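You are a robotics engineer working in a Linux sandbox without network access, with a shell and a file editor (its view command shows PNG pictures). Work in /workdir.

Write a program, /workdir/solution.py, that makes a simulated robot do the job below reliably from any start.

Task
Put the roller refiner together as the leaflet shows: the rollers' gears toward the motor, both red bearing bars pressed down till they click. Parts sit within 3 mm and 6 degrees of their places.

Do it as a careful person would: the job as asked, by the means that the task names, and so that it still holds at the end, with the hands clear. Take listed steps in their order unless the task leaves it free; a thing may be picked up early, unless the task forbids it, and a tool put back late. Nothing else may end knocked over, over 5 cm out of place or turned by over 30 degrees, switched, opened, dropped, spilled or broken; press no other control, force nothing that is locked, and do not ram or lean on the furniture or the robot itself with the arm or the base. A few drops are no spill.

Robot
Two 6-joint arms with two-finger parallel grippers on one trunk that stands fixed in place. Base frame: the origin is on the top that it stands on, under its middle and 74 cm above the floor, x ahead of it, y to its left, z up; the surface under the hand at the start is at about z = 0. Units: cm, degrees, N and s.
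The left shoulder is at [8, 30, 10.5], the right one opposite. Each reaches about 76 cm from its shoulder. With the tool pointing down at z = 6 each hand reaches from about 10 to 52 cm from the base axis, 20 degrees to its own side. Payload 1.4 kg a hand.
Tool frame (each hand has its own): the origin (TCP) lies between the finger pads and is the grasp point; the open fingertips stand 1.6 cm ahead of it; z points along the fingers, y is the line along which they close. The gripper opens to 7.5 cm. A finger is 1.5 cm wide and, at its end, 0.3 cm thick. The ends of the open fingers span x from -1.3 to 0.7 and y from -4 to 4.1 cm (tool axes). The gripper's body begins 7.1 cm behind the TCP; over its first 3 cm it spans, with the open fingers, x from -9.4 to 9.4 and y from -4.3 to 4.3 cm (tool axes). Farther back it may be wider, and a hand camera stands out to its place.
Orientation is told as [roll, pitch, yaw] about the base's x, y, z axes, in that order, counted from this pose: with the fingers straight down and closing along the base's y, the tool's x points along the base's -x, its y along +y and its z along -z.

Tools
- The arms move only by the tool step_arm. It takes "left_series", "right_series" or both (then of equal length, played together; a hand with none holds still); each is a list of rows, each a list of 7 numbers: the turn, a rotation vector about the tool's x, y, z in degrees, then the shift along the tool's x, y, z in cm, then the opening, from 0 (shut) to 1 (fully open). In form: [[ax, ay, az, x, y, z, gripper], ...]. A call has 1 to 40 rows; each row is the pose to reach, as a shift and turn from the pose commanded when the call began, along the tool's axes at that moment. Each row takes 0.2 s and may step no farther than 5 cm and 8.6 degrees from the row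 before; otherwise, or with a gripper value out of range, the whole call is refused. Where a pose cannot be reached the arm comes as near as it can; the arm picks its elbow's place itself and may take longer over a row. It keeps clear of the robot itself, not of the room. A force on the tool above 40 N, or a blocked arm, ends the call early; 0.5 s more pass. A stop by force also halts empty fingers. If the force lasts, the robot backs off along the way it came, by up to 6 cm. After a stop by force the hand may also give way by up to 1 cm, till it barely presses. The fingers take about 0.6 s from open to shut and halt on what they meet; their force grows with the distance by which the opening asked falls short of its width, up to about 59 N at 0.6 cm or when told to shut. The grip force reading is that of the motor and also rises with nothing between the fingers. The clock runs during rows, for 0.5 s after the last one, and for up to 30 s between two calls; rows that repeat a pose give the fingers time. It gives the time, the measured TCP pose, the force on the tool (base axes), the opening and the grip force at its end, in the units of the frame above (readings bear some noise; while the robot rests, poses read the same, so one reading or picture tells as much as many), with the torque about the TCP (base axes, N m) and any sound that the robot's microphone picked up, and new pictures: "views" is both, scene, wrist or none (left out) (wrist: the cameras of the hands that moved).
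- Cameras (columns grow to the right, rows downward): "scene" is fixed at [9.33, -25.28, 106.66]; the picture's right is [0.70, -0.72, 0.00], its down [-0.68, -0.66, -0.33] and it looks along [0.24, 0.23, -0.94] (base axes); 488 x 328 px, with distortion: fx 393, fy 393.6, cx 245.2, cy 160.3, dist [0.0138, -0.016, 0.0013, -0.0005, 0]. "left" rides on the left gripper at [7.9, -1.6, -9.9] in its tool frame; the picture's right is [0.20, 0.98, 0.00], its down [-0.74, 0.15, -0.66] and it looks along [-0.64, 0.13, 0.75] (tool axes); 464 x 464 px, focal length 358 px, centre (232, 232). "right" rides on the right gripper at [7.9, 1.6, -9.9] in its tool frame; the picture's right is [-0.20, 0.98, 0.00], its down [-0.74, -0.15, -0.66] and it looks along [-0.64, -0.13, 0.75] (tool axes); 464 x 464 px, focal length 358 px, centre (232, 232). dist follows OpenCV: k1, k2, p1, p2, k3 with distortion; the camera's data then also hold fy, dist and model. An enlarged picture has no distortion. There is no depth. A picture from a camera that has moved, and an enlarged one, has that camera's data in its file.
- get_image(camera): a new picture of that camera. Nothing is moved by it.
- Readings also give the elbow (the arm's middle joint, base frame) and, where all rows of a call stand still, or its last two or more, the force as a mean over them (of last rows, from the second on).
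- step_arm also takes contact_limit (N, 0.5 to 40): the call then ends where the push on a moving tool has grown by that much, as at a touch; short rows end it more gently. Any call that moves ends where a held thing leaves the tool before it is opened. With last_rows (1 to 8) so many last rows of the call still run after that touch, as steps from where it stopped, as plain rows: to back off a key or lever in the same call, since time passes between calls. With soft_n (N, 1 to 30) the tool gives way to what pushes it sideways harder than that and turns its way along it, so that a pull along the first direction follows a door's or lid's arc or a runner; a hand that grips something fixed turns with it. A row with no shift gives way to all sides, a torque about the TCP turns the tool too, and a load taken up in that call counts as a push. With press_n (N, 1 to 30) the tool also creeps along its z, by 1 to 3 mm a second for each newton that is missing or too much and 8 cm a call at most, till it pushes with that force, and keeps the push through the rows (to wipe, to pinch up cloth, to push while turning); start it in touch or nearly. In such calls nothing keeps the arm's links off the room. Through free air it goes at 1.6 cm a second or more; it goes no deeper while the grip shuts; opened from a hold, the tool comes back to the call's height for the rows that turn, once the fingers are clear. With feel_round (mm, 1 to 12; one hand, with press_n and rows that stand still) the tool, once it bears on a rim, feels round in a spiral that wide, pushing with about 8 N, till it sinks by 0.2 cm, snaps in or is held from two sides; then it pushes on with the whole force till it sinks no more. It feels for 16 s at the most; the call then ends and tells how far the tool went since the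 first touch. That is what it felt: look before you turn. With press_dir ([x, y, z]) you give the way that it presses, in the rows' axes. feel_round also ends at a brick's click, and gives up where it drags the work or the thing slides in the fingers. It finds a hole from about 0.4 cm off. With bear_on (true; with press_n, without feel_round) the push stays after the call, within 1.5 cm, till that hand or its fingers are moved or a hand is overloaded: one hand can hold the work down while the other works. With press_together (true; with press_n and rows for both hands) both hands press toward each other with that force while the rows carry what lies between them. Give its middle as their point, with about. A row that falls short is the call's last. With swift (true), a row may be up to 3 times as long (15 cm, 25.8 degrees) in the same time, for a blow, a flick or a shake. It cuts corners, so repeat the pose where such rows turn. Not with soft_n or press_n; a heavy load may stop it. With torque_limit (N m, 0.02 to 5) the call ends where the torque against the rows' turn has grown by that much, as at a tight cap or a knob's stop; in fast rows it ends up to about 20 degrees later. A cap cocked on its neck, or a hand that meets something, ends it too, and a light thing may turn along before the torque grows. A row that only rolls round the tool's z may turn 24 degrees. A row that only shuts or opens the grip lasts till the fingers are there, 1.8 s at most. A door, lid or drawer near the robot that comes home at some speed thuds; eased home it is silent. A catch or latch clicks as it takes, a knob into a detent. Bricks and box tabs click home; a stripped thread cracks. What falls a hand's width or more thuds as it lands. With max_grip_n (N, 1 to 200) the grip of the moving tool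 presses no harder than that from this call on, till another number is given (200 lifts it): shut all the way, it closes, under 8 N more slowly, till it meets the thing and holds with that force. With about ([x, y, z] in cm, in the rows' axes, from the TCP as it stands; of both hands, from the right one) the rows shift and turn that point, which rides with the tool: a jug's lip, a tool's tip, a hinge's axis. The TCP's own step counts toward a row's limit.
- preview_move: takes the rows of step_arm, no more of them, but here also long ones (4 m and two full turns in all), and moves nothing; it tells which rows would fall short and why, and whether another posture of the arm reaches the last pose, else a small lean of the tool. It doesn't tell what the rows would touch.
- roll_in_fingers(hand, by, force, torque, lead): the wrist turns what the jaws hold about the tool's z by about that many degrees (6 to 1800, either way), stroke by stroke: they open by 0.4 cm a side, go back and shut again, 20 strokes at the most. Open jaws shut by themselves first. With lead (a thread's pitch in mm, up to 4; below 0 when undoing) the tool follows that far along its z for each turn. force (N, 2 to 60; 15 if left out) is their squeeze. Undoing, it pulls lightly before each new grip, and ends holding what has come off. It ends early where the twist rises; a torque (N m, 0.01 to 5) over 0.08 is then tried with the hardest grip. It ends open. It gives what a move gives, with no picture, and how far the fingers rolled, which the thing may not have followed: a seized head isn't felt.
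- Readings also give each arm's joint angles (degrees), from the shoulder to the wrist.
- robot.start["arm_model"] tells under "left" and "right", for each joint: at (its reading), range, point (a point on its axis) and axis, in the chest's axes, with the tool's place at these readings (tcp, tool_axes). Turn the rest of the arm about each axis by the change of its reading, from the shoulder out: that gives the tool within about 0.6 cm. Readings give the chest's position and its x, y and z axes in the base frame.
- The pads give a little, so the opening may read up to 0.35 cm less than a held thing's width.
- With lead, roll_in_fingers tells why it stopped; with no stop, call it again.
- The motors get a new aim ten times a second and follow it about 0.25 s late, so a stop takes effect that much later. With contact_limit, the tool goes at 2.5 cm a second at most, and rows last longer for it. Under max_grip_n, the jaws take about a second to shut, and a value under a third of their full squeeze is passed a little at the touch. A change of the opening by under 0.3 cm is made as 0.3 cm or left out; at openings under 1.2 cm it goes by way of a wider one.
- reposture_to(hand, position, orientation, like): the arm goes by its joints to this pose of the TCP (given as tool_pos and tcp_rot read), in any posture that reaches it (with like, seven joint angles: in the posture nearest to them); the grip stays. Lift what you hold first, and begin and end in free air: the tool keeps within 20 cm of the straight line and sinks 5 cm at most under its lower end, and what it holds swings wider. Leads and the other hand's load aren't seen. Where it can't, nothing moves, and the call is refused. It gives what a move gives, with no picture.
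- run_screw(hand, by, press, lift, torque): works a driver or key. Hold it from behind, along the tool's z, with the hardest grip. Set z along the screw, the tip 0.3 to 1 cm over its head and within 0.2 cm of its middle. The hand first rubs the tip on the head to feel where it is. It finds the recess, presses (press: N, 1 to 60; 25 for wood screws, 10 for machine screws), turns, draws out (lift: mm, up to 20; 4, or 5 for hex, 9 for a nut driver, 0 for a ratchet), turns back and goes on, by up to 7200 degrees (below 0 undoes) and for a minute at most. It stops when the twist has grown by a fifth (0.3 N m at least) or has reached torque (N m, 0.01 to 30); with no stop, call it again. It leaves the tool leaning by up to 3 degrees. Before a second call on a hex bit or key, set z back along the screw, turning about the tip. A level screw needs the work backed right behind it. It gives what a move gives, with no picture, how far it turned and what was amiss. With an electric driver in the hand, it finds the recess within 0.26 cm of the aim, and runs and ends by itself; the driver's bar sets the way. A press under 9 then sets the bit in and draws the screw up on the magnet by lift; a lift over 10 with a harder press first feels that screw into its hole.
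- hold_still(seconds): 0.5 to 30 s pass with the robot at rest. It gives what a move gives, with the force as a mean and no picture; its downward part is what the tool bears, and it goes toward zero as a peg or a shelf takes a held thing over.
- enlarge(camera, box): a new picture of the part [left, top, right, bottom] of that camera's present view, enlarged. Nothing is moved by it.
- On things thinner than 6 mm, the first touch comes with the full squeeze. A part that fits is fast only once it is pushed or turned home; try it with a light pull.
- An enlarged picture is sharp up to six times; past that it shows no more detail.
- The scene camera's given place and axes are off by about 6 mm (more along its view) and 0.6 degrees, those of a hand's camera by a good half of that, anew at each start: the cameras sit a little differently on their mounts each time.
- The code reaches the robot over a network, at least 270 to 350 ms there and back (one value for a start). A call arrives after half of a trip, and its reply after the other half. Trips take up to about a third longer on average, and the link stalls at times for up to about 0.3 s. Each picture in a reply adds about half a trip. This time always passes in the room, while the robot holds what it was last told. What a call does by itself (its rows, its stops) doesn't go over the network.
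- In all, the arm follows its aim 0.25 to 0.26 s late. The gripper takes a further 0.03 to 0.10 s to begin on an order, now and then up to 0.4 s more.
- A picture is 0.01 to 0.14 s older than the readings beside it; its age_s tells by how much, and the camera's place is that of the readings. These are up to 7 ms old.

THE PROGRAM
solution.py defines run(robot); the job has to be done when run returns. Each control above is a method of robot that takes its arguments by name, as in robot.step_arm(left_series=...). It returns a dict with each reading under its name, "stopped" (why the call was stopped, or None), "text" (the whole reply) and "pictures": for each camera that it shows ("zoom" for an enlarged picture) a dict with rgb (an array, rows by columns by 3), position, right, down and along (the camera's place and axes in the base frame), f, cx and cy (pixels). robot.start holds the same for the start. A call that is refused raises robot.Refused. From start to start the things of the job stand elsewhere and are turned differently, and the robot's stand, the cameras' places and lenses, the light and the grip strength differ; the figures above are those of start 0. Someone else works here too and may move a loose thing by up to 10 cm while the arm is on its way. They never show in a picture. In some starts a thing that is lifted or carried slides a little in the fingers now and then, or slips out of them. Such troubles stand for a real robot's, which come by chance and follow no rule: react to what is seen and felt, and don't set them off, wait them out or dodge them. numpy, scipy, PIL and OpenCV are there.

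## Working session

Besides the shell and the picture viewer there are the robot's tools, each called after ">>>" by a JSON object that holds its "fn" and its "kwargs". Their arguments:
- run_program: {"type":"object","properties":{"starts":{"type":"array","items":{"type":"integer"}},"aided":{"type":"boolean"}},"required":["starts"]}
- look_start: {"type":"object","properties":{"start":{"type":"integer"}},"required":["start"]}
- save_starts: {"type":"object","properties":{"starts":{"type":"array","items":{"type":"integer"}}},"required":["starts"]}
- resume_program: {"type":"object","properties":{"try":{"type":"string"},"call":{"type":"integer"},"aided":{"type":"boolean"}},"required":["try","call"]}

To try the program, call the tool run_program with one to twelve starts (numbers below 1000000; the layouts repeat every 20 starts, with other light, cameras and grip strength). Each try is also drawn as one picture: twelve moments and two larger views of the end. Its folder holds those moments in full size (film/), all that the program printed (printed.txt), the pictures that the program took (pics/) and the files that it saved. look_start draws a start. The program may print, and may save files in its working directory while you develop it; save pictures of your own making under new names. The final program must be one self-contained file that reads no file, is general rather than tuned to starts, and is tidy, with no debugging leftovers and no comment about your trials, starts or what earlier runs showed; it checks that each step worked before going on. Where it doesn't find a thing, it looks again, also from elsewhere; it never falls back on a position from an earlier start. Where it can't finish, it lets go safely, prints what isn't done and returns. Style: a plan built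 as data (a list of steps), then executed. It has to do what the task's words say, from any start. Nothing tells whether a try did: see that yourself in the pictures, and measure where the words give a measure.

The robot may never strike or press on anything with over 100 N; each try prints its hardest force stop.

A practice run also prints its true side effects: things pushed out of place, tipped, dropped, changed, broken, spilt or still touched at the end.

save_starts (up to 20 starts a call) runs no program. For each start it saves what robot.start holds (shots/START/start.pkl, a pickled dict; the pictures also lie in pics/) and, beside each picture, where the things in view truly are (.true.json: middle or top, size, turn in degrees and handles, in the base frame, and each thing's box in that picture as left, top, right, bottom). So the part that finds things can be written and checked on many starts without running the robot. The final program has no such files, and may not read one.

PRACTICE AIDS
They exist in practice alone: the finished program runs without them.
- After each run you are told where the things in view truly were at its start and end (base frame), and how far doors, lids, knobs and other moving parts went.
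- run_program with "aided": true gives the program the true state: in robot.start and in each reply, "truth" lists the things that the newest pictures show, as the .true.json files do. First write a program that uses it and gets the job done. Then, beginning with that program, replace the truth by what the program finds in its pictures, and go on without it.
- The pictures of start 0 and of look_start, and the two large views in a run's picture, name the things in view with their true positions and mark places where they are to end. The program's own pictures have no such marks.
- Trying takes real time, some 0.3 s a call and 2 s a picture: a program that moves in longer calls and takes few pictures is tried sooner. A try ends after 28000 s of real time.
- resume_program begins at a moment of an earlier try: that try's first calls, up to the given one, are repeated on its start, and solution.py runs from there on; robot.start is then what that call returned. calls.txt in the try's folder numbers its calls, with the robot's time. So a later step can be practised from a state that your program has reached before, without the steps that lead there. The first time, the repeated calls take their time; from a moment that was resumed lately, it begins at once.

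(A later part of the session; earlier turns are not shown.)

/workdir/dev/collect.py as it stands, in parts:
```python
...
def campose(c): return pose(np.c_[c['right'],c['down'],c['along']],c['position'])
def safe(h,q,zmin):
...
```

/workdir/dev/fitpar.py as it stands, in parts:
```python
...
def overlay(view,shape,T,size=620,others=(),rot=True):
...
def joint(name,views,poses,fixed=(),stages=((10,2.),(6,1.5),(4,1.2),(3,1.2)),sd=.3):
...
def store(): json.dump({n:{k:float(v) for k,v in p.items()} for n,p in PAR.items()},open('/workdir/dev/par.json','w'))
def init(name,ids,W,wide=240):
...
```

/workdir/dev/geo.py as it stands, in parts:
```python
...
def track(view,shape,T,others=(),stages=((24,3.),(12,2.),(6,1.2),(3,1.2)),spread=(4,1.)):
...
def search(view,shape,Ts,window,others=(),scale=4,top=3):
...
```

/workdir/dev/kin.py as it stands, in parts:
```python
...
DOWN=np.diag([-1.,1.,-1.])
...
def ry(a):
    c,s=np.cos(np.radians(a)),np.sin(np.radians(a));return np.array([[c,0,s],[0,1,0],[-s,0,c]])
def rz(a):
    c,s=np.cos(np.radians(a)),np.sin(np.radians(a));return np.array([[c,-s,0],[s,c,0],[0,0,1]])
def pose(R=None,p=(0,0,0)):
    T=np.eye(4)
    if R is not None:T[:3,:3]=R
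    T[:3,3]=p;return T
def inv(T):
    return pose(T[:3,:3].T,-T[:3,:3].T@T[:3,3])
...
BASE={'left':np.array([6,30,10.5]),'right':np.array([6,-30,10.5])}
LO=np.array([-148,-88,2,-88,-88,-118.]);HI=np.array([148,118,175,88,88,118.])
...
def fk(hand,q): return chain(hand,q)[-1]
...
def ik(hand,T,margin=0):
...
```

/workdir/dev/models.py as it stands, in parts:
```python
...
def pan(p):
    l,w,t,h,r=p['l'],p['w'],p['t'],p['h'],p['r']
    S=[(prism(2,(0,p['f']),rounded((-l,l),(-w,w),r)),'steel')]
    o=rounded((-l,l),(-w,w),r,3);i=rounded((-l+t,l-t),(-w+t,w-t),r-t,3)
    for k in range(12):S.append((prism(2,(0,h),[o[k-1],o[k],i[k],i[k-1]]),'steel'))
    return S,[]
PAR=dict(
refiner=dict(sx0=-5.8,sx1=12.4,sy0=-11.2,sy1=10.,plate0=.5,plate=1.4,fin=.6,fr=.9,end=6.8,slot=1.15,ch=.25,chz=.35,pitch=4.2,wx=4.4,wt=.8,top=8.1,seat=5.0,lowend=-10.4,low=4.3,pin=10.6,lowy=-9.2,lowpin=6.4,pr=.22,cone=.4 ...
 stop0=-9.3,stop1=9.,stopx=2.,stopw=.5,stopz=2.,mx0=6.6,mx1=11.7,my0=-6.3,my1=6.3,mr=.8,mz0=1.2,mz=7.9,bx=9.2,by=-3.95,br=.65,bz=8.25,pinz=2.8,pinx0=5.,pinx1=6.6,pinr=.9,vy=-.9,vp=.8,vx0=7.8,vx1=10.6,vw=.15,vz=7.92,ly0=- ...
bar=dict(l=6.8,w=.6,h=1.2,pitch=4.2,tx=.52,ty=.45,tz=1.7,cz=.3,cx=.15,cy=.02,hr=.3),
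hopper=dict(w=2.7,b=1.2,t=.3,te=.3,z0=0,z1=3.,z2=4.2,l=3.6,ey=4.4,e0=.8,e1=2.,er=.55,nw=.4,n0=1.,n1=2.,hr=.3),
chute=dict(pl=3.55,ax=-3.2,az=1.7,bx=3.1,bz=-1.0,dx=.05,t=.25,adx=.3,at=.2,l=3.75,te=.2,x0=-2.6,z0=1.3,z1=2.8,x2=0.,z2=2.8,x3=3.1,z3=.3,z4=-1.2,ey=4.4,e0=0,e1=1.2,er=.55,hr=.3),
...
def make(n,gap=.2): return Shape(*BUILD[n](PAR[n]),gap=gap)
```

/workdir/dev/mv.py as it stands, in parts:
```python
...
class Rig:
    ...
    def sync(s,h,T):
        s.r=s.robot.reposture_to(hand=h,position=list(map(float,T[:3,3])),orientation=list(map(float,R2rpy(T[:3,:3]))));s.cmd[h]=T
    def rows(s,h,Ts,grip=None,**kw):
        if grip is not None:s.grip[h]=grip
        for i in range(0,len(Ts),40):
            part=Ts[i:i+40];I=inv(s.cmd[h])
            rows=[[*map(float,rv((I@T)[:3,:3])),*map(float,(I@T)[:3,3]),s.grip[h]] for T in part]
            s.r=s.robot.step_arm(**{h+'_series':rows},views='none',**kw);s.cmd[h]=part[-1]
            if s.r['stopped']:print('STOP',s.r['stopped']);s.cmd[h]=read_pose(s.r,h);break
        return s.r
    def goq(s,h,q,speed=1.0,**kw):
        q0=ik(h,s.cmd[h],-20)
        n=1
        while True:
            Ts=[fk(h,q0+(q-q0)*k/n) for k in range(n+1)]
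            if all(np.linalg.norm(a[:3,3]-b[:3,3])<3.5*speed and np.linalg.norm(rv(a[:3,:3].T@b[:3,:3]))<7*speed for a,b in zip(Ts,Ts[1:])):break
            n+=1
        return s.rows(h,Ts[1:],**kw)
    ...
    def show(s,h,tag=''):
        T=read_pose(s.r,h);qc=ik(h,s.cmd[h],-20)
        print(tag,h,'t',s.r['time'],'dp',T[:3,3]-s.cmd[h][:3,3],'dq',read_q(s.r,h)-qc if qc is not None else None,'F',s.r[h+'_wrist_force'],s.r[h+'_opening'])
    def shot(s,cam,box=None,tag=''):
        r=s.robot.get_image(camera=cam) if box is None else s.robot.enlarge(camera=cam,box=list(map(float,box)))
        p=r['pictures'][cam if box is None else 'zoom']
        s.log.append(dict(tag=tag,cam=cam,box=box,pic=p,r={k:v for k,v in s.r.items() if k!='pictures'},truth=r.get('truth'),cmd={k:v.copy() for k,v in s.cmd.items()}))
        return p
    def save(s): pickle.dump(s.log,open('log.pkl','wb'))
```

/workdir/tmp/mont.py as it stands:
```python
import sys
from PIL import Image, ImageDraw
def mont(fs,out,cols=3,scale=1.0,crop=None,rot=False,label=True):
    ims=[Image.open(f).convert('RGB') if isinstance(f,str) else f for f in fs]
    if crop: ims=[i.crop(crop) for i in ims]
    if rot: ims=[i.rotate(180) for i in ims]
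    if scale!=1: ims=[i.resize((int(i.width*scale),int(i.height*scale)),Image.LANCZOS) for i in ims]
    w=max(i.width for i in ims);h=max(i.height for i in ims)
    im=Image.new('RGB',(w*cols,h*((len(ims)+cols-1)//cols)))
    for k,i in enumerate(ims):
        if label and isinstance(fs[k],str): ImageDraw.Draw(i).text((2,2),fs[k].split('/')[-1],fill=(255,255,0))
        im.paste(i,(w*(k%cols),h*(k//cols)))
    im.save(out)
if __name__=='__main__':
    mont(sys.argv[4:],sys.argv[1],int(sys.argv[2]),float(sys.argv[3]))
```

View /workdir/tmp/z.png

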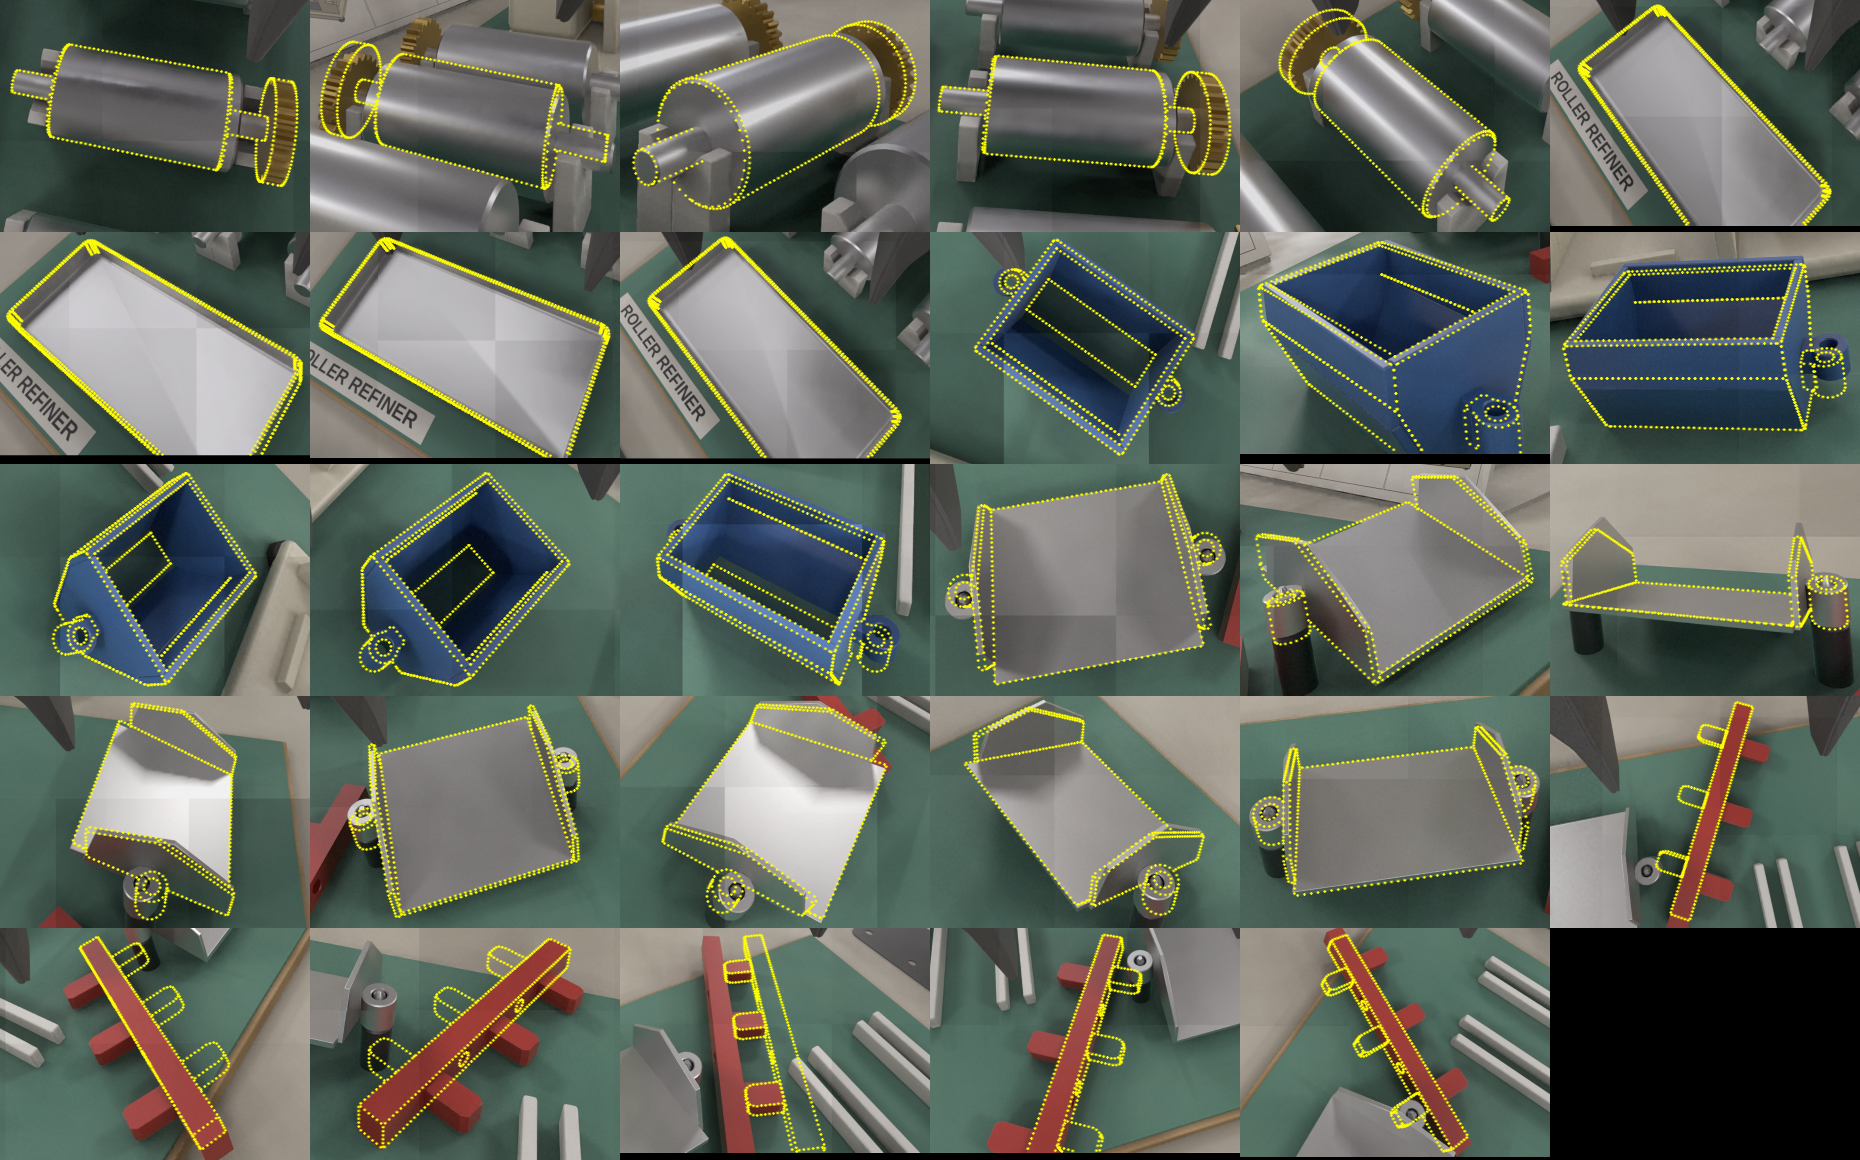

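```bash
cd /workdir; cat > tmp/f4.py <<'E'
import sys;sys.path.insert(0,'dev')
from fitpar import *
PAR['roller'].update(h=3.7,s0=-5.7,g0=5.3,g1=6.1,sr=.53,gr=2.1);PAR['hopper'].update(b=1.55,e0=.9,e1=2.2,er=.6,n1=2.2,n0=1.2,l=3.6);PAR['bar'].update(pitch=4.1,h=1.1,tz=1.8,ty=.4,tx=.55)
PAR['chute'].update(z2=3.0,z1=2.9,er=.6)
store()
jobs={'roller':(range(12,17),pose(None,(32.6-.25,23,4.)),('r',)),'pan':(range(17,21),pose(rz(90),(20.3,23,.9)),('l','h','f')),'hopper':(range(21,27),pose(rz(-104),(28.4,-19.2,.9)),('ey','z2')),
'chute':(range(27,35),pose(rz(-90),(33.5,-33.8,2.7)),('ey','e0')),'bar':(range(35,41),pose(rz(62)@rx(90),(24.4,-35.7,1.5))@pose(None,(0,0,.25)),('pitch',))}
ims=[]
for n,(ids,W,fixed) in jobs.items():
    views,poses=init(n,ids,W,wide=160)
    joint(n,views,poses,fixed=fixed,stages=((30,4.),(24,3.),(20,3.),(14,2.),(10,2.),(8,1.5),(6,1.5),(4,1.2),(3,1.2),(3,1.2)));store()
    pickle.dump((list(ids),poses),open(f'tmp/p_{n}.pkl','wb'));s=make(n)
    ims+=[overlay(v,s,T,310) for (l,v),T in zip(views,poses)]
mont(ims,'tmp/z.png',6)
E
time python3 tmp/f4.py | grep -v '^[0-9]'
```

```text
scores [0.81 0.33 0.66 0.72 0.67]
{'r': 2.0, 'h': 3.738, 'c': 0.0, 's0': -5.758, 'sr': 0.55, 'g0': 5.099, 'g1': 5.891, 'gr': 2.079}
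size [11.65  4.15  4.15]
scores [0.69 0.78 0.92 0.65]
{'l': 8.5, 'w': 3.656, 't': -0.0, 'h': 1.6, 'r': -0.0, 'f': 0.12}
size [17.    7.31  1.6 ]
scores [0.67 0.68 0.71 0.73 0.64 0.71]
{'w': 2.529, 'b': 1.251, 't': 0.002, 'te': 0.289, 'z0': 0.082, 'z1': 2.631, 'z2': 4.2, 'l': 3.467, 'ey': 4.4, 'e0': 1.394, 'e1': 2.398, 'er': 0.538, 'nw': 0.375, 'n0': 1.533, 'n1': 2.375, 'hr': 0.26}
size [5.06 9.87 4.12]
scores [0.48 0.6  0.57 0.53 0.73 0.5  0.59 0.51]
{'pl': 3.627, 'ax': -3.035, 'az': 1.545, 'bx': 3.29, 'bz': -1.03, 'dx': 0.028, 't': 0.023, 'adx': 0.004, 'at': 0.215, 'l': 3.616, 'te': -0.0, 'x0': -2.254, 'z0': 1.012, 'z1': 2.862, 'x2': 0.77, 'z2': 2.929, 'x3': 3.212, 'z3': 0.689, 'z4': -1.011, 'ey': 4.4, 'e0': 0.0, 'e1': 1.388, 'er': 0.436, 'hr': 0.435}
size [6.32 9.67 3.98]
scores [0.92 0.9  0.92 0.92 0.92 0.89]
{'l': 6.802, 'w': 0.599, 'h': 1.109, 'pitch': 4.1, 'tx': 0.55, 'ty': 0.38, 'tz': 1.795, 'cz': 0.254, 'cx': 0.151, 'cy': -0.001, 'hr': 0.351}
size [13.6  1.2  2.9]
real	0m32.655s
user	0m32.111s
sys	0m3.913s
```

View /workdir/tmp/z.png

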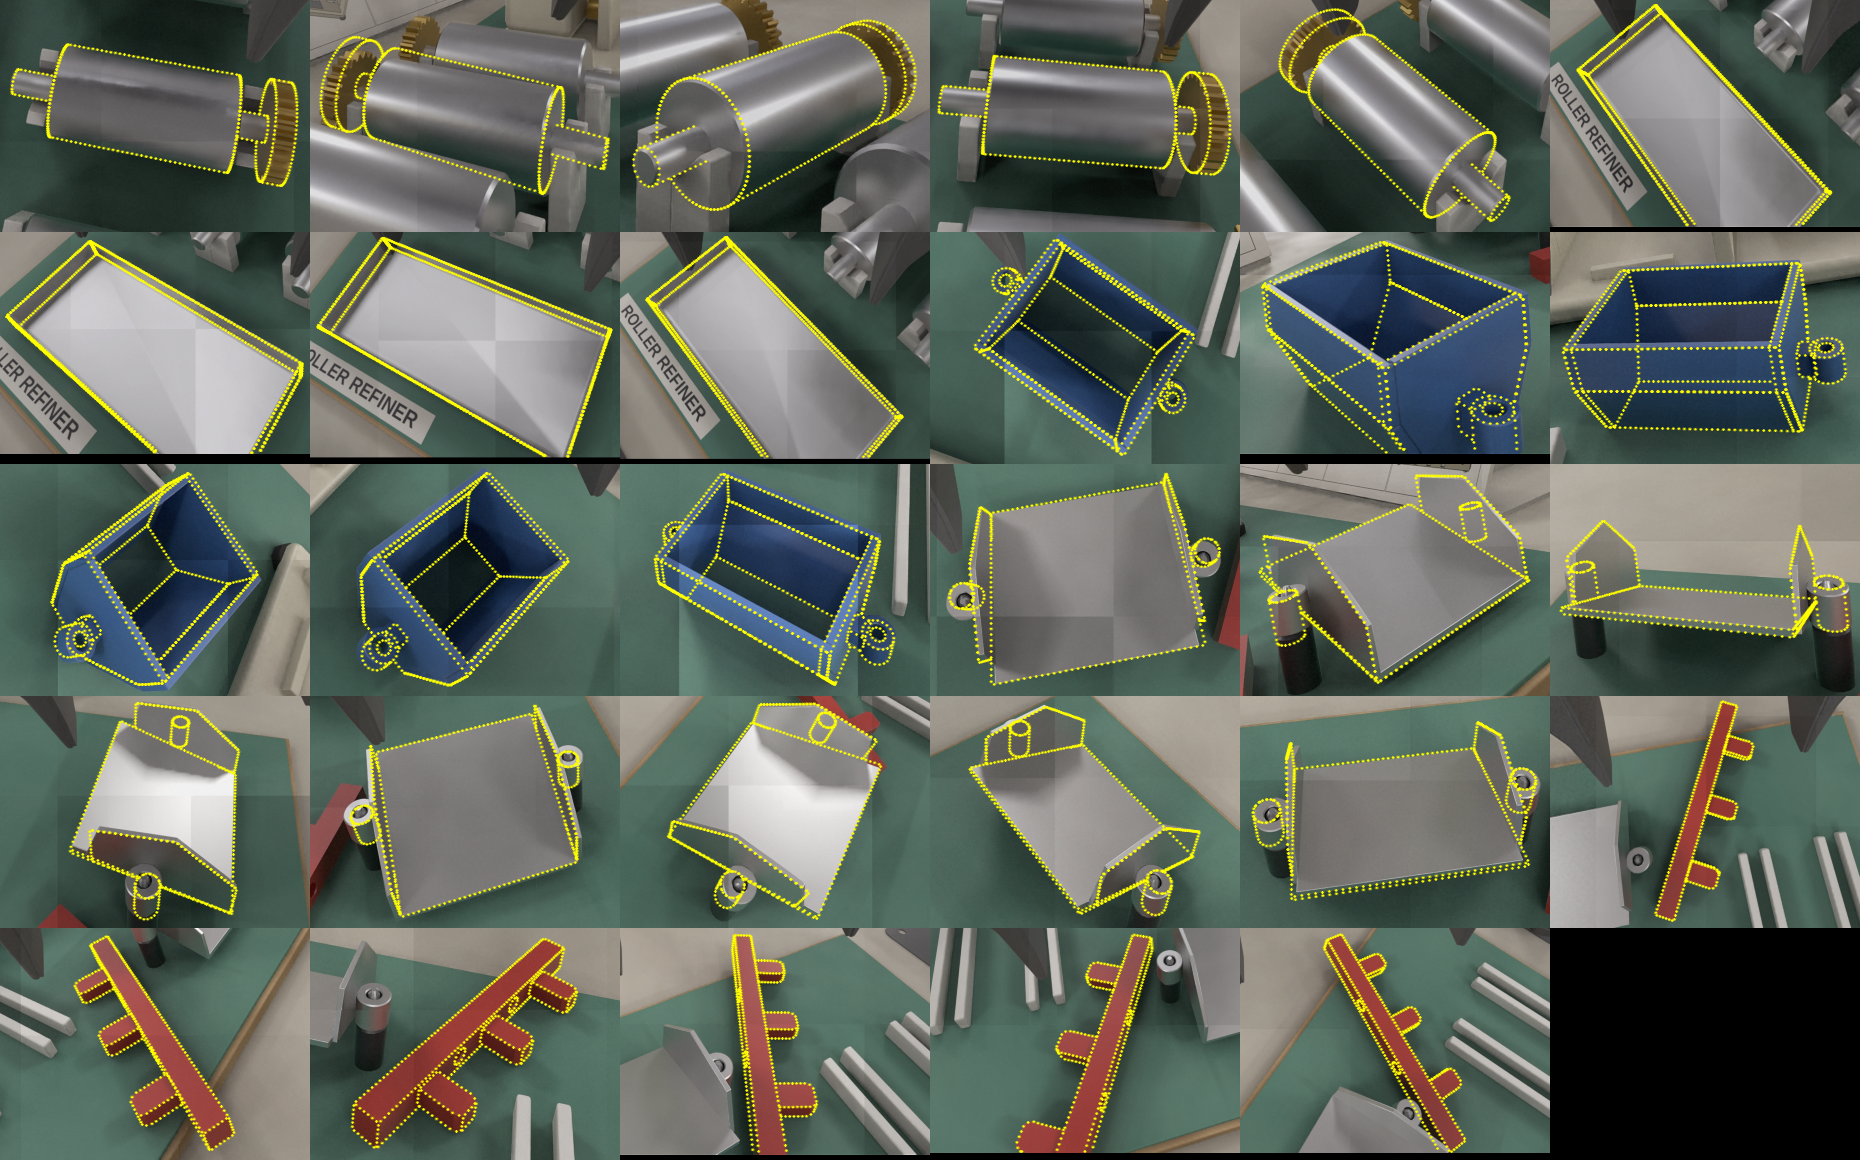

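```bash
cd /workdir; sed -i "s/S=\[(prism(2,(0,p\['f'\]),rounded((-l,l),(-w,w),r)),'steel')\]/S=[(prism(2,(0,p['f']),rounded((-l+t,l-t),(-w+t,w-t),r-t,3)),'steel')]/" dev/models.py; cat > tmp/f4.py <<'E'
import sys;sys.path.insert(0,'dev')
from fitpar import *
PAR['roller'].update(h=3.8,c=.1,s0=-5.8,g0=5.2,g1=6.0,sr=.55,gr=2.1)
PAR['hopper'].update(w=2.7,b=1.4,t=.3,te=.3,z0=0,z1=2.8,l=3.6,e0=1.3,e1=2.4,er=.6,n1=2.35,n0=1.4,hr=.3)
PAR['chute'].update(pl=3.65,ax=-3.05,az=1.55,bx=3.25,bz=-.95,dx=.0,t=.2,adx=.1,at=.2,l=3.8,te=.16,x0=-2.3,z0=1.05,z1=2.9,x2=.75,z2=2.95,x3=3.25,z3=.65,z4=-1.15,e0=0,e1=1.3,er=.6,hr=.3)
PAR['pan'].update(w=3.7,t=.12,r=.5,f=.15)
store()
jobs={'roller':([12,14,15,16],pose(None,(32.6-.1,23,4.)),('r',),('c',)),'pan':(range(17,21),pose(rz(90),(20.3,23,.9)),('l','h','w'),('t','r','f')),'hopper':(range(21,27),pose(rz(-104),(28.4,-19.2,.9)),('ey','z2'),('t','te','w','er','hr')),
'chute':(range(27,35),pose(rz(-90),(33.5,-33.8,2.7)),('ey','e0'),('te','t','er','hr','at','dx','adx'))}
ims=[]
for n,(ids,W,fixed,late) in jobs.items():
    views,poses=init(n,ids,W,wide=160)
    joint(n,views,poses,fixed=fixed+late,stages=((16,2.5),(14,2.),(10,2.),(8,1.5),(8,1.5),(6,1.5),(4,1.2)))
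    joint(n,views,poses,fixed=fixed,stages=((5,1.2),(4,1.2),(4,1.2),(3,1.2),(3,1.2)));store()
    pickle.dump((list(ids),poses),open(f'tmp/p_{n}.pkl','wb'));s=make(n)
    ims+=[overlay(v,s,T,460) for (l,v),T in zip(views,poses)][:{'roller':2,'pan':2}.get(n,6)]
mont(ims,'tmp/z.png',4)
E
time python3 tmp/f4.py | grep -v '^[0-9]' | awk '(NR-1)%6>2'
```

```text
scores [0.81 0.67 0.74 0.73]
{'r': 2.0, 'h': 3.794, 'c': 0.101, 's0': -5.725, 'sr': 0.55, 'g0': 5.072, 'g1': 5.862, 'gr': 2.07}
size [11.59  4.13  4.13]Traceback (most recent call last):
  File "/workdir/tmp/f4.py", line 13, in <module>
    joint(n,views,poses,fixed=fixed+late,stages=((16,2.5),(14,2.),(10,2.),(8,1.5),(8,1.5),(6,1.5),(4,1.2)))
    ~~~~~^^^^^^^^^^^^^^^^^^^^^^^^^^^^^^^^^^^^^^^^^^^^^^^^^^^^^^^^^^^^^^^^^^^^^^^^^^^^^^^^^^^^^^^^^^^^^^^^^^
  File "/workdir/dev/fitpar.py", line 25, in joint
    dV=np.stack([(VV(dict(p,**{k:p[k]+1e-4}))-shape.V)/1e-4 for k in keys],2);rows=[];nv=len(views)
    raise ValueError('need at least one array to stack')
ValueError: need at least one array to stack

real	0m10.053s
user	0m9.574s
sys	0m1.963s
```

View /workdir/tmp/z.png

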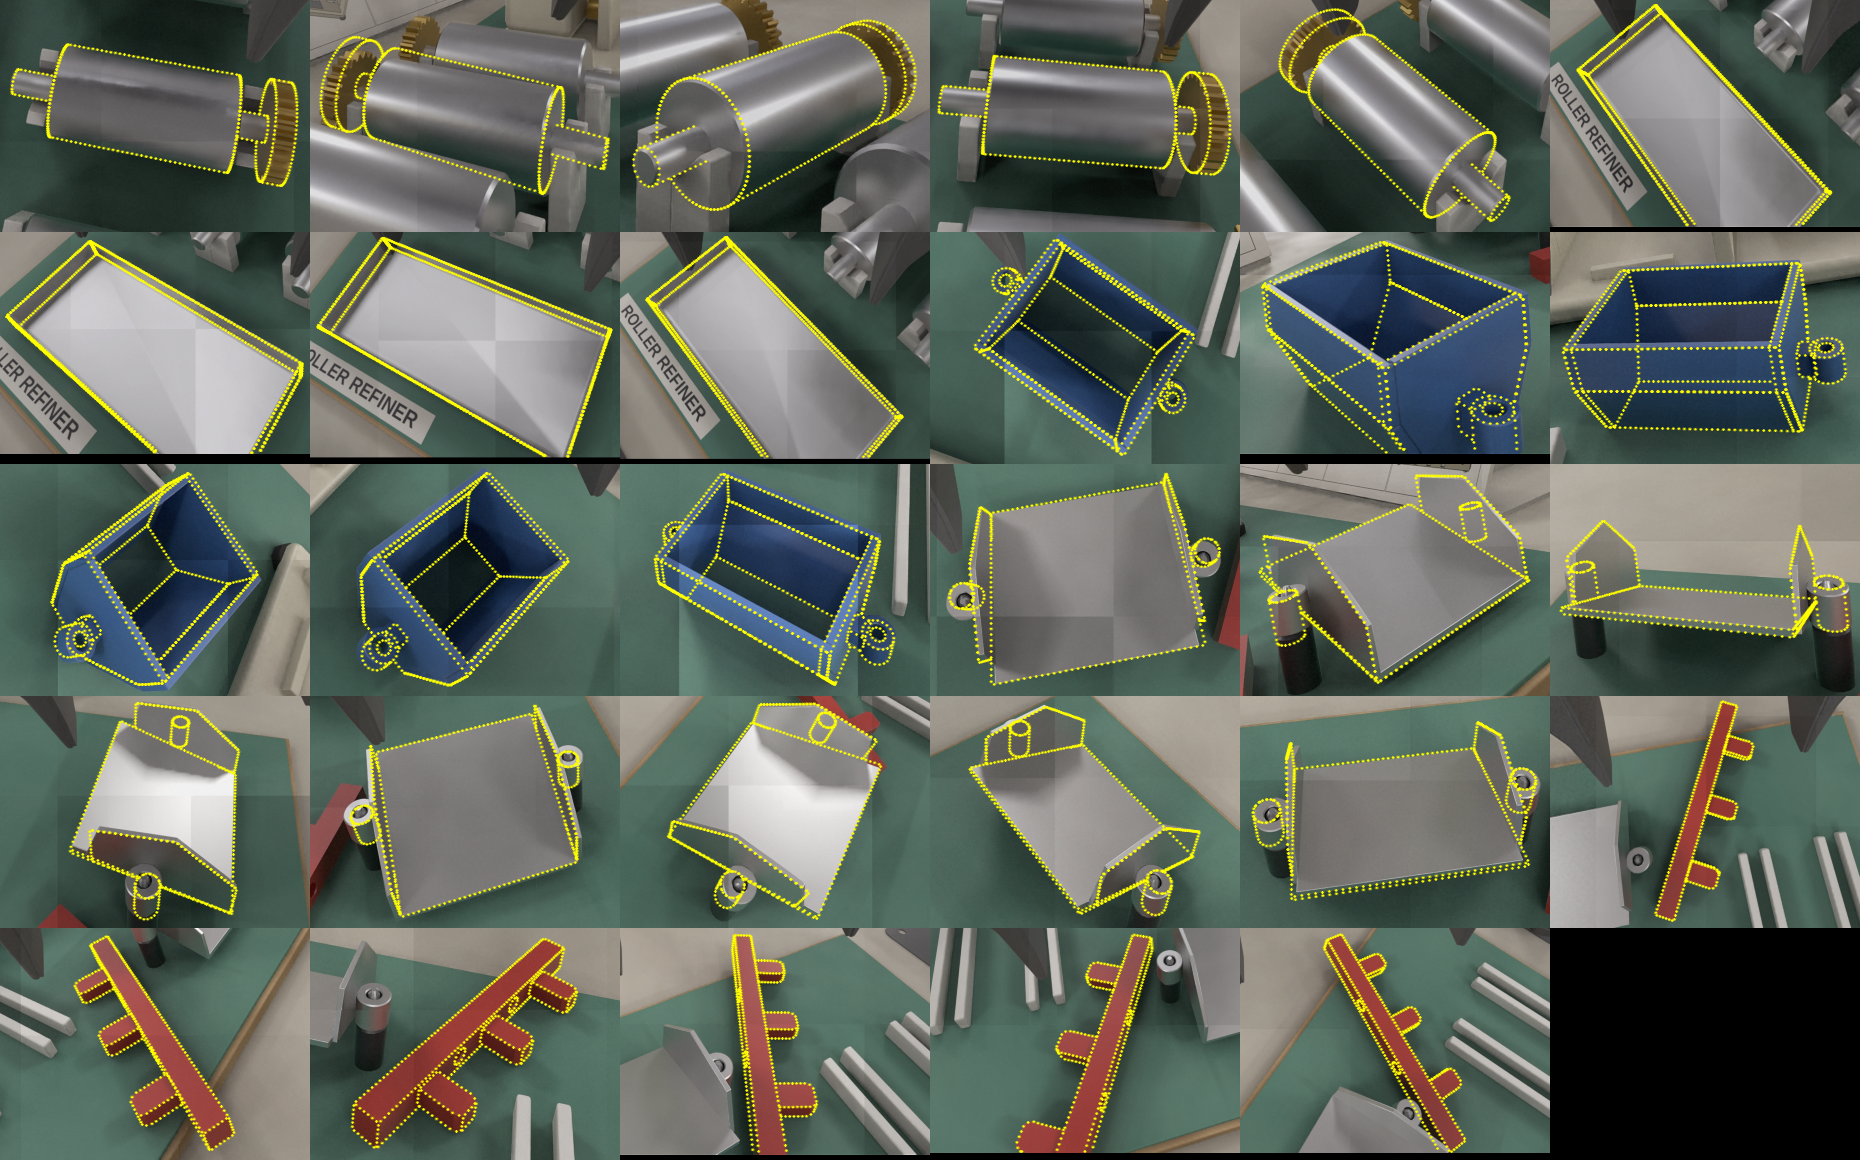

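```bash
cd /workdir; sed -i "s/('l','h','w'),('t','r','f')/('l','h'),('t','r','f')/" tmp/f4.py; time python3 tmp/f4.py | grep -v '^[0-9]' | awk '(NR-1)%6>2'
```

```text
scores [0.81 0.67 0.74 0.73]
{'r': 2.0, 'h': 3.794, 'c': 0.101, 's0': -5.725, 'sr': 0.55, 'g0': 5.072, 'g1': 5.862, 'gr': 2.07}
size [11.59  4.13  4.13]
scores [0.72 0.72 0.78 0.71]
{'l': 8.5, 'w': 3.66, 't': 0.089, 'h': 1.6, 'r': 0.356, 'f': 0.05}
size [17.    7.32  1.6 ]
scores [0.81 0.46 0.82 0.84 0.78 0.82]
{'w': 2.697, 'b': 1.412, 't': 0.29, 'te': 0.29, 'z0': 0.049, 'z1': 2.623, 'z2': 4.2, 'l': 3.492, 'ey': 4.4, 'e0': 1.351, 'e1': 2.279, 'er': 0.653, 'nw': 0.393, 'n0': 1.437, 'n1': 2.294, 'hr': 0.298}
size [ 5.39 10.1   4.15]
scores [0.85 0.77 0.67 0.78 0.89 0.79 0.8  0.85]
{'pl': 3.553, 'ax': -2.905, 'az': 1.374, 'bx': 3.397, 'bz': -1.132, 'dx': -0.002, 't': 0.217, 'adx': 0.068, 'at': 0.142, 'l': 3.749, 'te': 0.197, 'x0': -2.176, 'z0': 0.852, 'z1': 2.71, 'x2': 0.988, 'z2': 2.724, 'x3': 3.39, 'z3': 0.438, 'z4': -1.344, 'ey': 4.4, 'e0': 0.0, 'e1': 1.199, 'er': 0.651, 'hr': 0.297}
size [ 6.3  10.09  4.07]
real	0m30.715s
user	0m30.090s
sys	0m3.693s
```

View /workdir/tmp/z.png

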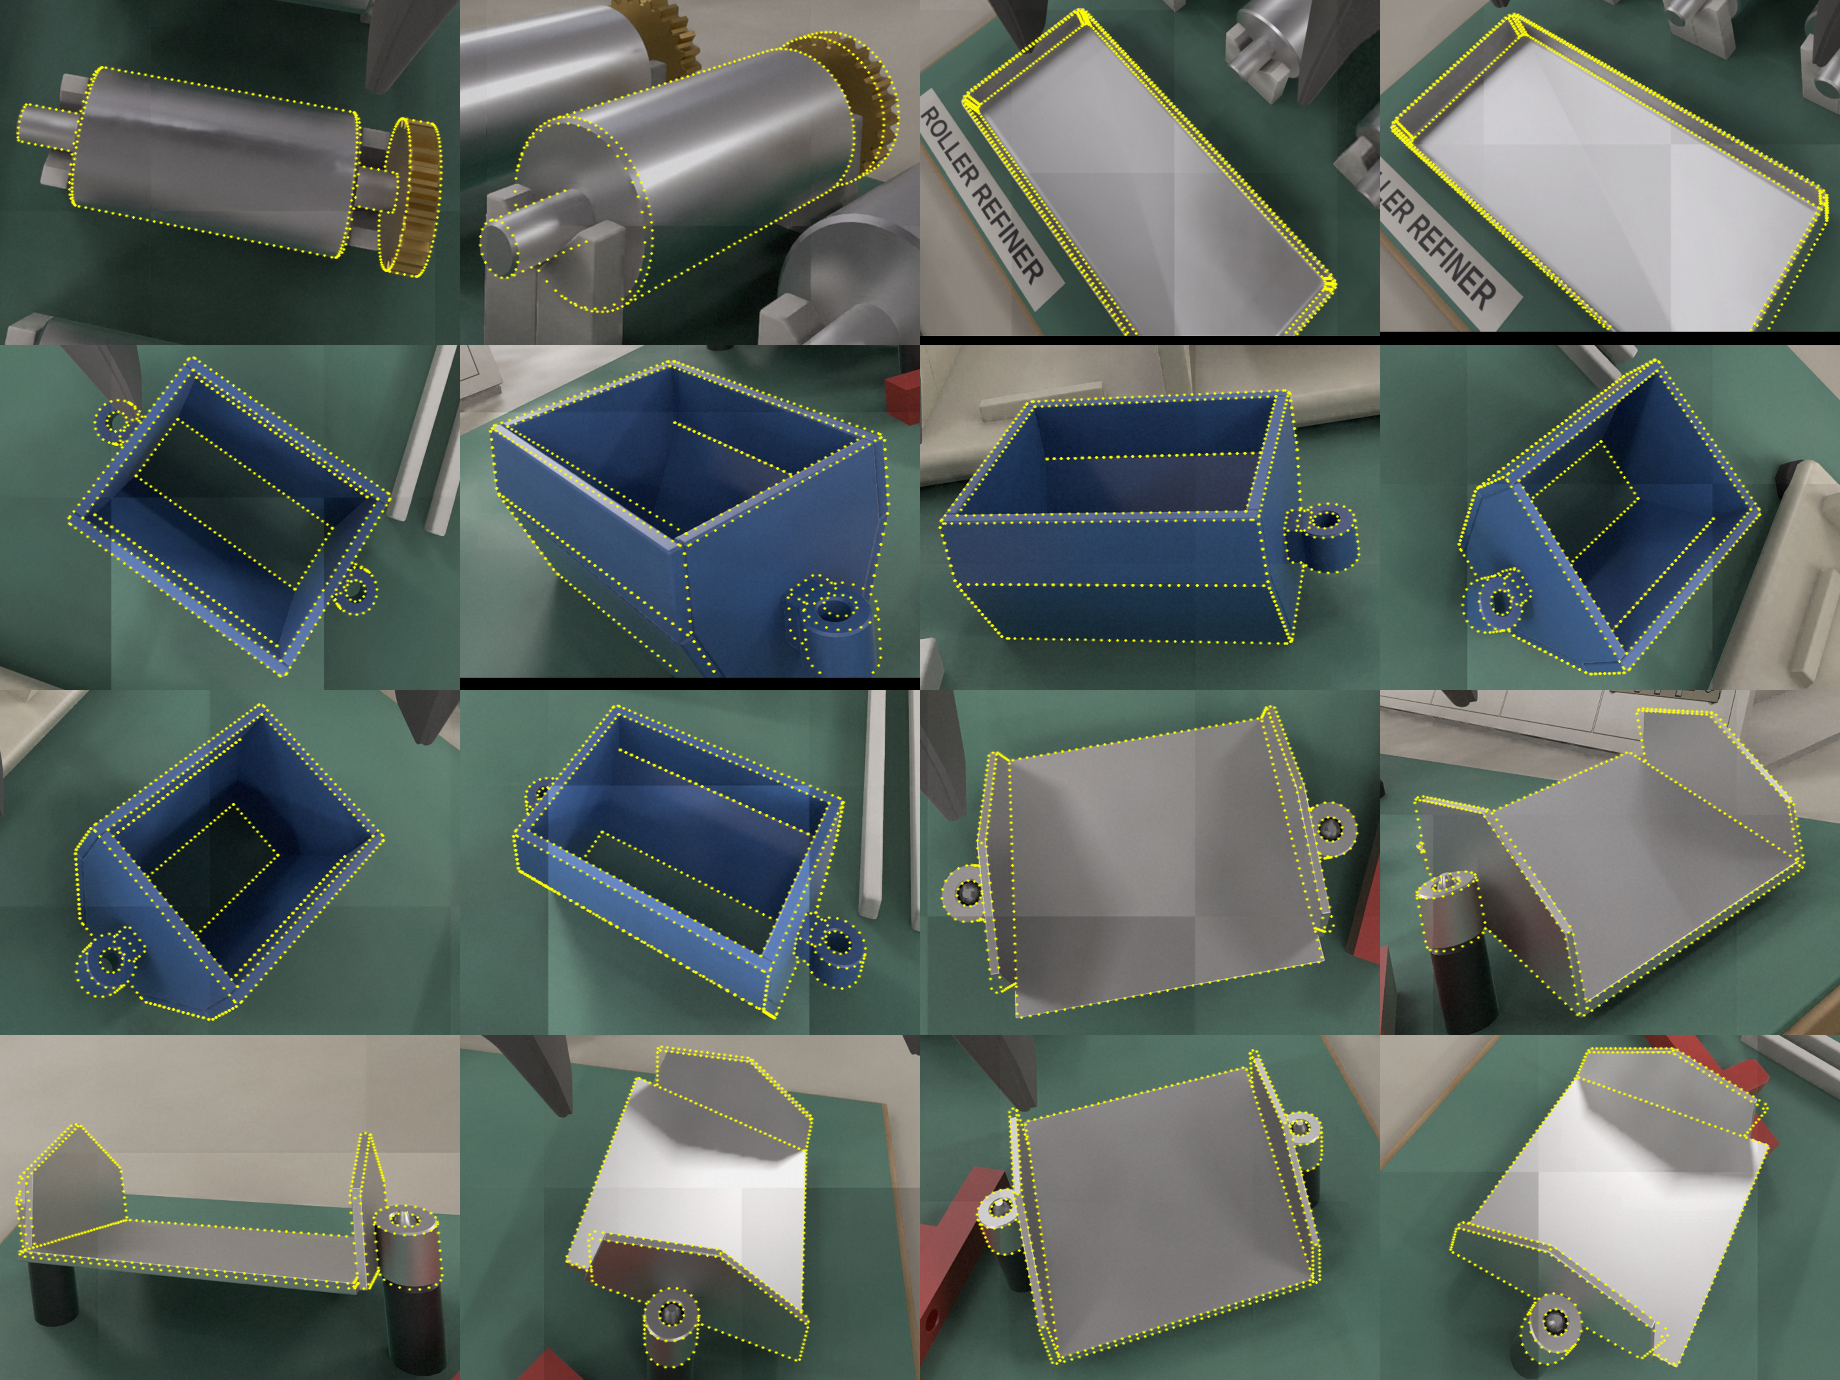

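```bash
cd /workdir
cat > solution.py <<'E'
import sys;sys.path.insert(0,'/workdir/dev')
from collect import *
def big(g,h,tiles,rows):
    c=g.shot(h);s=464//tiles;im=np.array(Image.fromarray(c['rgb']).resize((464*tiles,464*tiles),Image.BICUBIC))
    for i in rows:
        for j in range(tiles):im[i*464:(i+1)*464,j*464:(j+1)*464]=g.robot.enlarge(camera=h,box=[j*s,i*s,(j+1)*s,(i+1)*s])['pictures']['zoom']['rgb']
    g.log[-1]['big']=dict(c,rgb=im,f=c['f']*tiles,cx=232*tiles,cy=232*tiles);g.save()
def run(robot):
    g=Rig(robot);X={}
    for h in BASE:
        X[h]=inv(g.cmd[h])@campose(robot.start['pictures'][h])
        T=g.cmd[h].copy();T[2,3]+=2;g.sync(h,T);g.goq(h,np.array([0,0,70,60,0,0.]))
    # left camera looks at the right gripper
    best=None;rng=np.random.default_rng(0);tgt=np.array([36,-16,27.])
    for k in range(20000):
        q=np.array([-30,0,80,60,0,0])+rng.normal(size=6)*[20,25,25,25,25,50]
        if (q<LO+3).any() or (q>HI-3).any() or not safe('left',q,16):continue
        C=fk('left',q)@X['left'];p=(tgt-C[:3,3])@C[:3,:3]
        cost=abs(p[2]-32)/5+np.linalg.norm(p[:2]/p[2]-[0,-.27])*10+abs(C[2,3]-tgt[2])/8+abs(C[0,3]-tgt[0])/8
        if best is None or cost<best[0]:best=cost,q
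    print(best);g.goq('left',best[1])
    for grip in (1,0):
      for pitch,roll in ((-30,0),(-30,45),(-30,90),(-30,-45),(-30,-90),(-75,-90),(-75,0),(-75,90)):
        R=rz(25)@ry(pitch)@DOWN@rz(roll);T=pose(R,tgt+R@[2,0,5]);q=ik('right',T)
        if q is None:print('no',pitch,roll);continue
        g.grip['right']=grip;g.goq('right',q);g.r=robot.hold_still(seconds=1);big(g,'left',2,(0,1));g.show('right')
    for grip in (1,.75,.5,.25,.1,0):
        g.rows('right',[g.cmd['right']]*5,grip=grip);g.rows('left',[g.cmd['left']]*5,grip=grip);print(grip,g.r['left_opening'],g.r['right_opening'],g.r['right_grasp_force'])
        big(g,'right',2,(0,1));big(g,'left',2,(0,1))
E
```

```text
(no output)
```

>>> {"fn": "run_program", "kwargs": {"starts": [9], "aided": true}}

```text
start 9: the program ran to its end; ended at 182 s after 189 calls; force stops 0; side effects: none; picture: runs/009_start9/film.png
truly, at the start (base frame, cm): drip pan middle [27.5, 19.7, 1.7], turned -99.0 degrees; refiner roller middle [42.6, 16.0, 4.0], turned -90.0 degrees; refiner roller middle [42.6, 23.0, 4.0], turned -90.0 degrees; refiner roller middle [42.6, 30.0, 4.0], turned -90.0 degrees; feed hopper middle [40.6, -19.4, 3.0], turned 57.0 degrees; take-off chute middle [50.5, -39.0, 1.7], turned 93.0 degrees; bearing bar middle [32.5, -26.5, 2.4], turned -90.0 degrees; bearing bar middle [20.9, -10.5, 1.2], turned -153.0 degrees; roller refiner middle [38.1, -2.1, 6.2], turned -90.0 degrees; roller kit board middle [37.5, -2.5, 2.2], turned -90.0 degrees; refiner leaflet middle [65.6, -7.7, 13.3], turned -85.0 degrees
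truly, at the end (base frame, cm): drip pan middle [27.5, 19.7, 1.7], turned -99.0 degrees; refiner roller middle [42.6, 16.0, 4.0], turned -90.0 degrees; refiner roller middle [42.6, 23.0, 4.0], turned -90.0 degrees; refiner roller middle [42.6, 30.0, 4.0], turned -90.0 degrees; feed hopper middle [40.6, -19.4, 3.0], turned 57.0 degrees; take-off chute middle [50.5, -39.0, 1.7], turned 93.0 degrees; bearing bar middle [32.5, -26.5, 2.4], turned -90.0 degrees; bearing bar middle [20.9, -10.5, 1.2], turned -153.0 degrees; roller refiner middle [38.1, -2.1, 6.2], turned -90.0 degrees; roller kit board middle [37.5, -2.5, 2.2], turned -90.0 degrees; refiner leaflet middle [65.6, -7.7, 13.3], turned -85.0 degrees
(np.float64(1.7980797088834628), array([-28.07,  -0.28,  77.86,  62.09,  44.  ,  48.88]))
 right t 16.0 dp [ 0.09 -0.11  0.07] dq [-0.22 -0.29  0.32 -0.43 -0.01  0.08] F [2.3, 0.8, 2.5] 7.5
 right t 22.5 dp [-0.01  0.01 -0.14] dq [ 0.06  0.24 -0.    0.12  0.08 -0.39] F [1.6, 0.6, 2.0] 7.5
 right t 29.0 dp [ 0.08 -0.01 -0.24] dq [ 0.11  0.27  0.13 -0.1   0.2  -0.36] F [0.3, 0.3, 0.6] 7.5
 right t 38.3 dp [-0.11 -0.12 -0.09] dq [-0.2  -0.66  0.9  -0.58 -0.2   0.36] F [-1.2, -0.9, -2.1] 7.5
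 right t 44.7 dp [ 0.03  0.01 -0.18] dq [ 0.05  0.47 -0.27  0.3  -0.02  0.33] F [1.6, 0.4, 1.4] 7.5
 right t 51.3 dp [ 0.18  0.12 -0.03] dq [-0.19  0.57 -0.5   0.24 -0.57  0.17] F [0.9, 1.2, 1.6] 7.5
 right t 59.1 dp [-0.07 -0.05 -0.14] dq [-0.12 -0.14  0.37 -0.03 -0.12 -0.41] F [-1.3, -0.3, -1.5] 7.5
 right t 66.8 dp [ 0.05  0.17 -0.08] dq [ 0.44  0.38 -0.5   0.54  0.52 -0.38] F [1.7, 1.1, 1.0] 7.5
 right t 74.7 dp [-0.04 -0.05  0.07] dq [-0.22 -0.19  0.12 -0.03 -0.31  0.28] F [-1.3, -1.0, -1.6] 0.0
 right t 81.3 dp [ 0.03  0.09 -0.15] dq [ 0.26  0.54 -0.2   0.12  0.08 -0.39] F [1.8, 0.9, 1.7] 0.0
 right t 87.8 dp [ 0.14  0.05 -0.16] dq [ 0.01  0.57 -0.27  0.    0.   -0.36] F [1.8, 0.4, 1.4] 0.0
 right t 96.9 dp [ 0.04 -0.11 -0.11] dq [-0.3  -0.16  0.4  -0.28 -0.3  -0.04] F [-0.1, -0.9, -0.7] 0.0
 right t 103.5 dp [ 0.07 -0.03 -0.11] dq [-0.15  0.47 -0.47  0.4  -0.12  0.13] F [1.5, 1.2, 1.9] 0.0
 right t 110.0 dp [ 0.11  0.02 -0.19] dq [-0.09  0.37 -0.4   0.64 -0.07  0.17] F [1.0, 0.9, 1.8] 0.0
 right t 117.6 dp [ 0.01 -0.03 -0.13] dq [-0.02 -0.04  0.57 -0.63 -0.12 -0.51] F [-1.4, -0.5, -1.3] 0.0
 right t 125.3 dp [ 0.05  0.12 -0.1 ] dq [ 0.34  0.28 -0.3   0.24  0.42 -0.28] F [1.3, 0.3, 1.5] 0.0
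1 7.5 7.5 0.2
0.75 5.6 5.6 0.1
0.5 3.8 3.8 0.1
0.25 1.9 1.9 0.0
0.1 0.8 0.8 0.0
0 0.0 0.0 43.9
```

```bash
cd /workdir; python3 -c "
import pickle,sys;sys.path.insert(0,'tmp')
from mont import mont
from PIL import Image
L=pickle.load(open('runs/009_start9/log.pkl','rb'))
for i,l in enumerate(L): Image.fromarray((255*(l['big']['rgb']/255)**.6).astype('uint8')).save(f'big/g{i:02d}.png')
print(len(L))
mont([f'big/g{i:02d}.png' for i in range(len(L)-12)],'tmp/z.png',4,0.6,crop=(80,0,880,600))
"
```

```text
28
```

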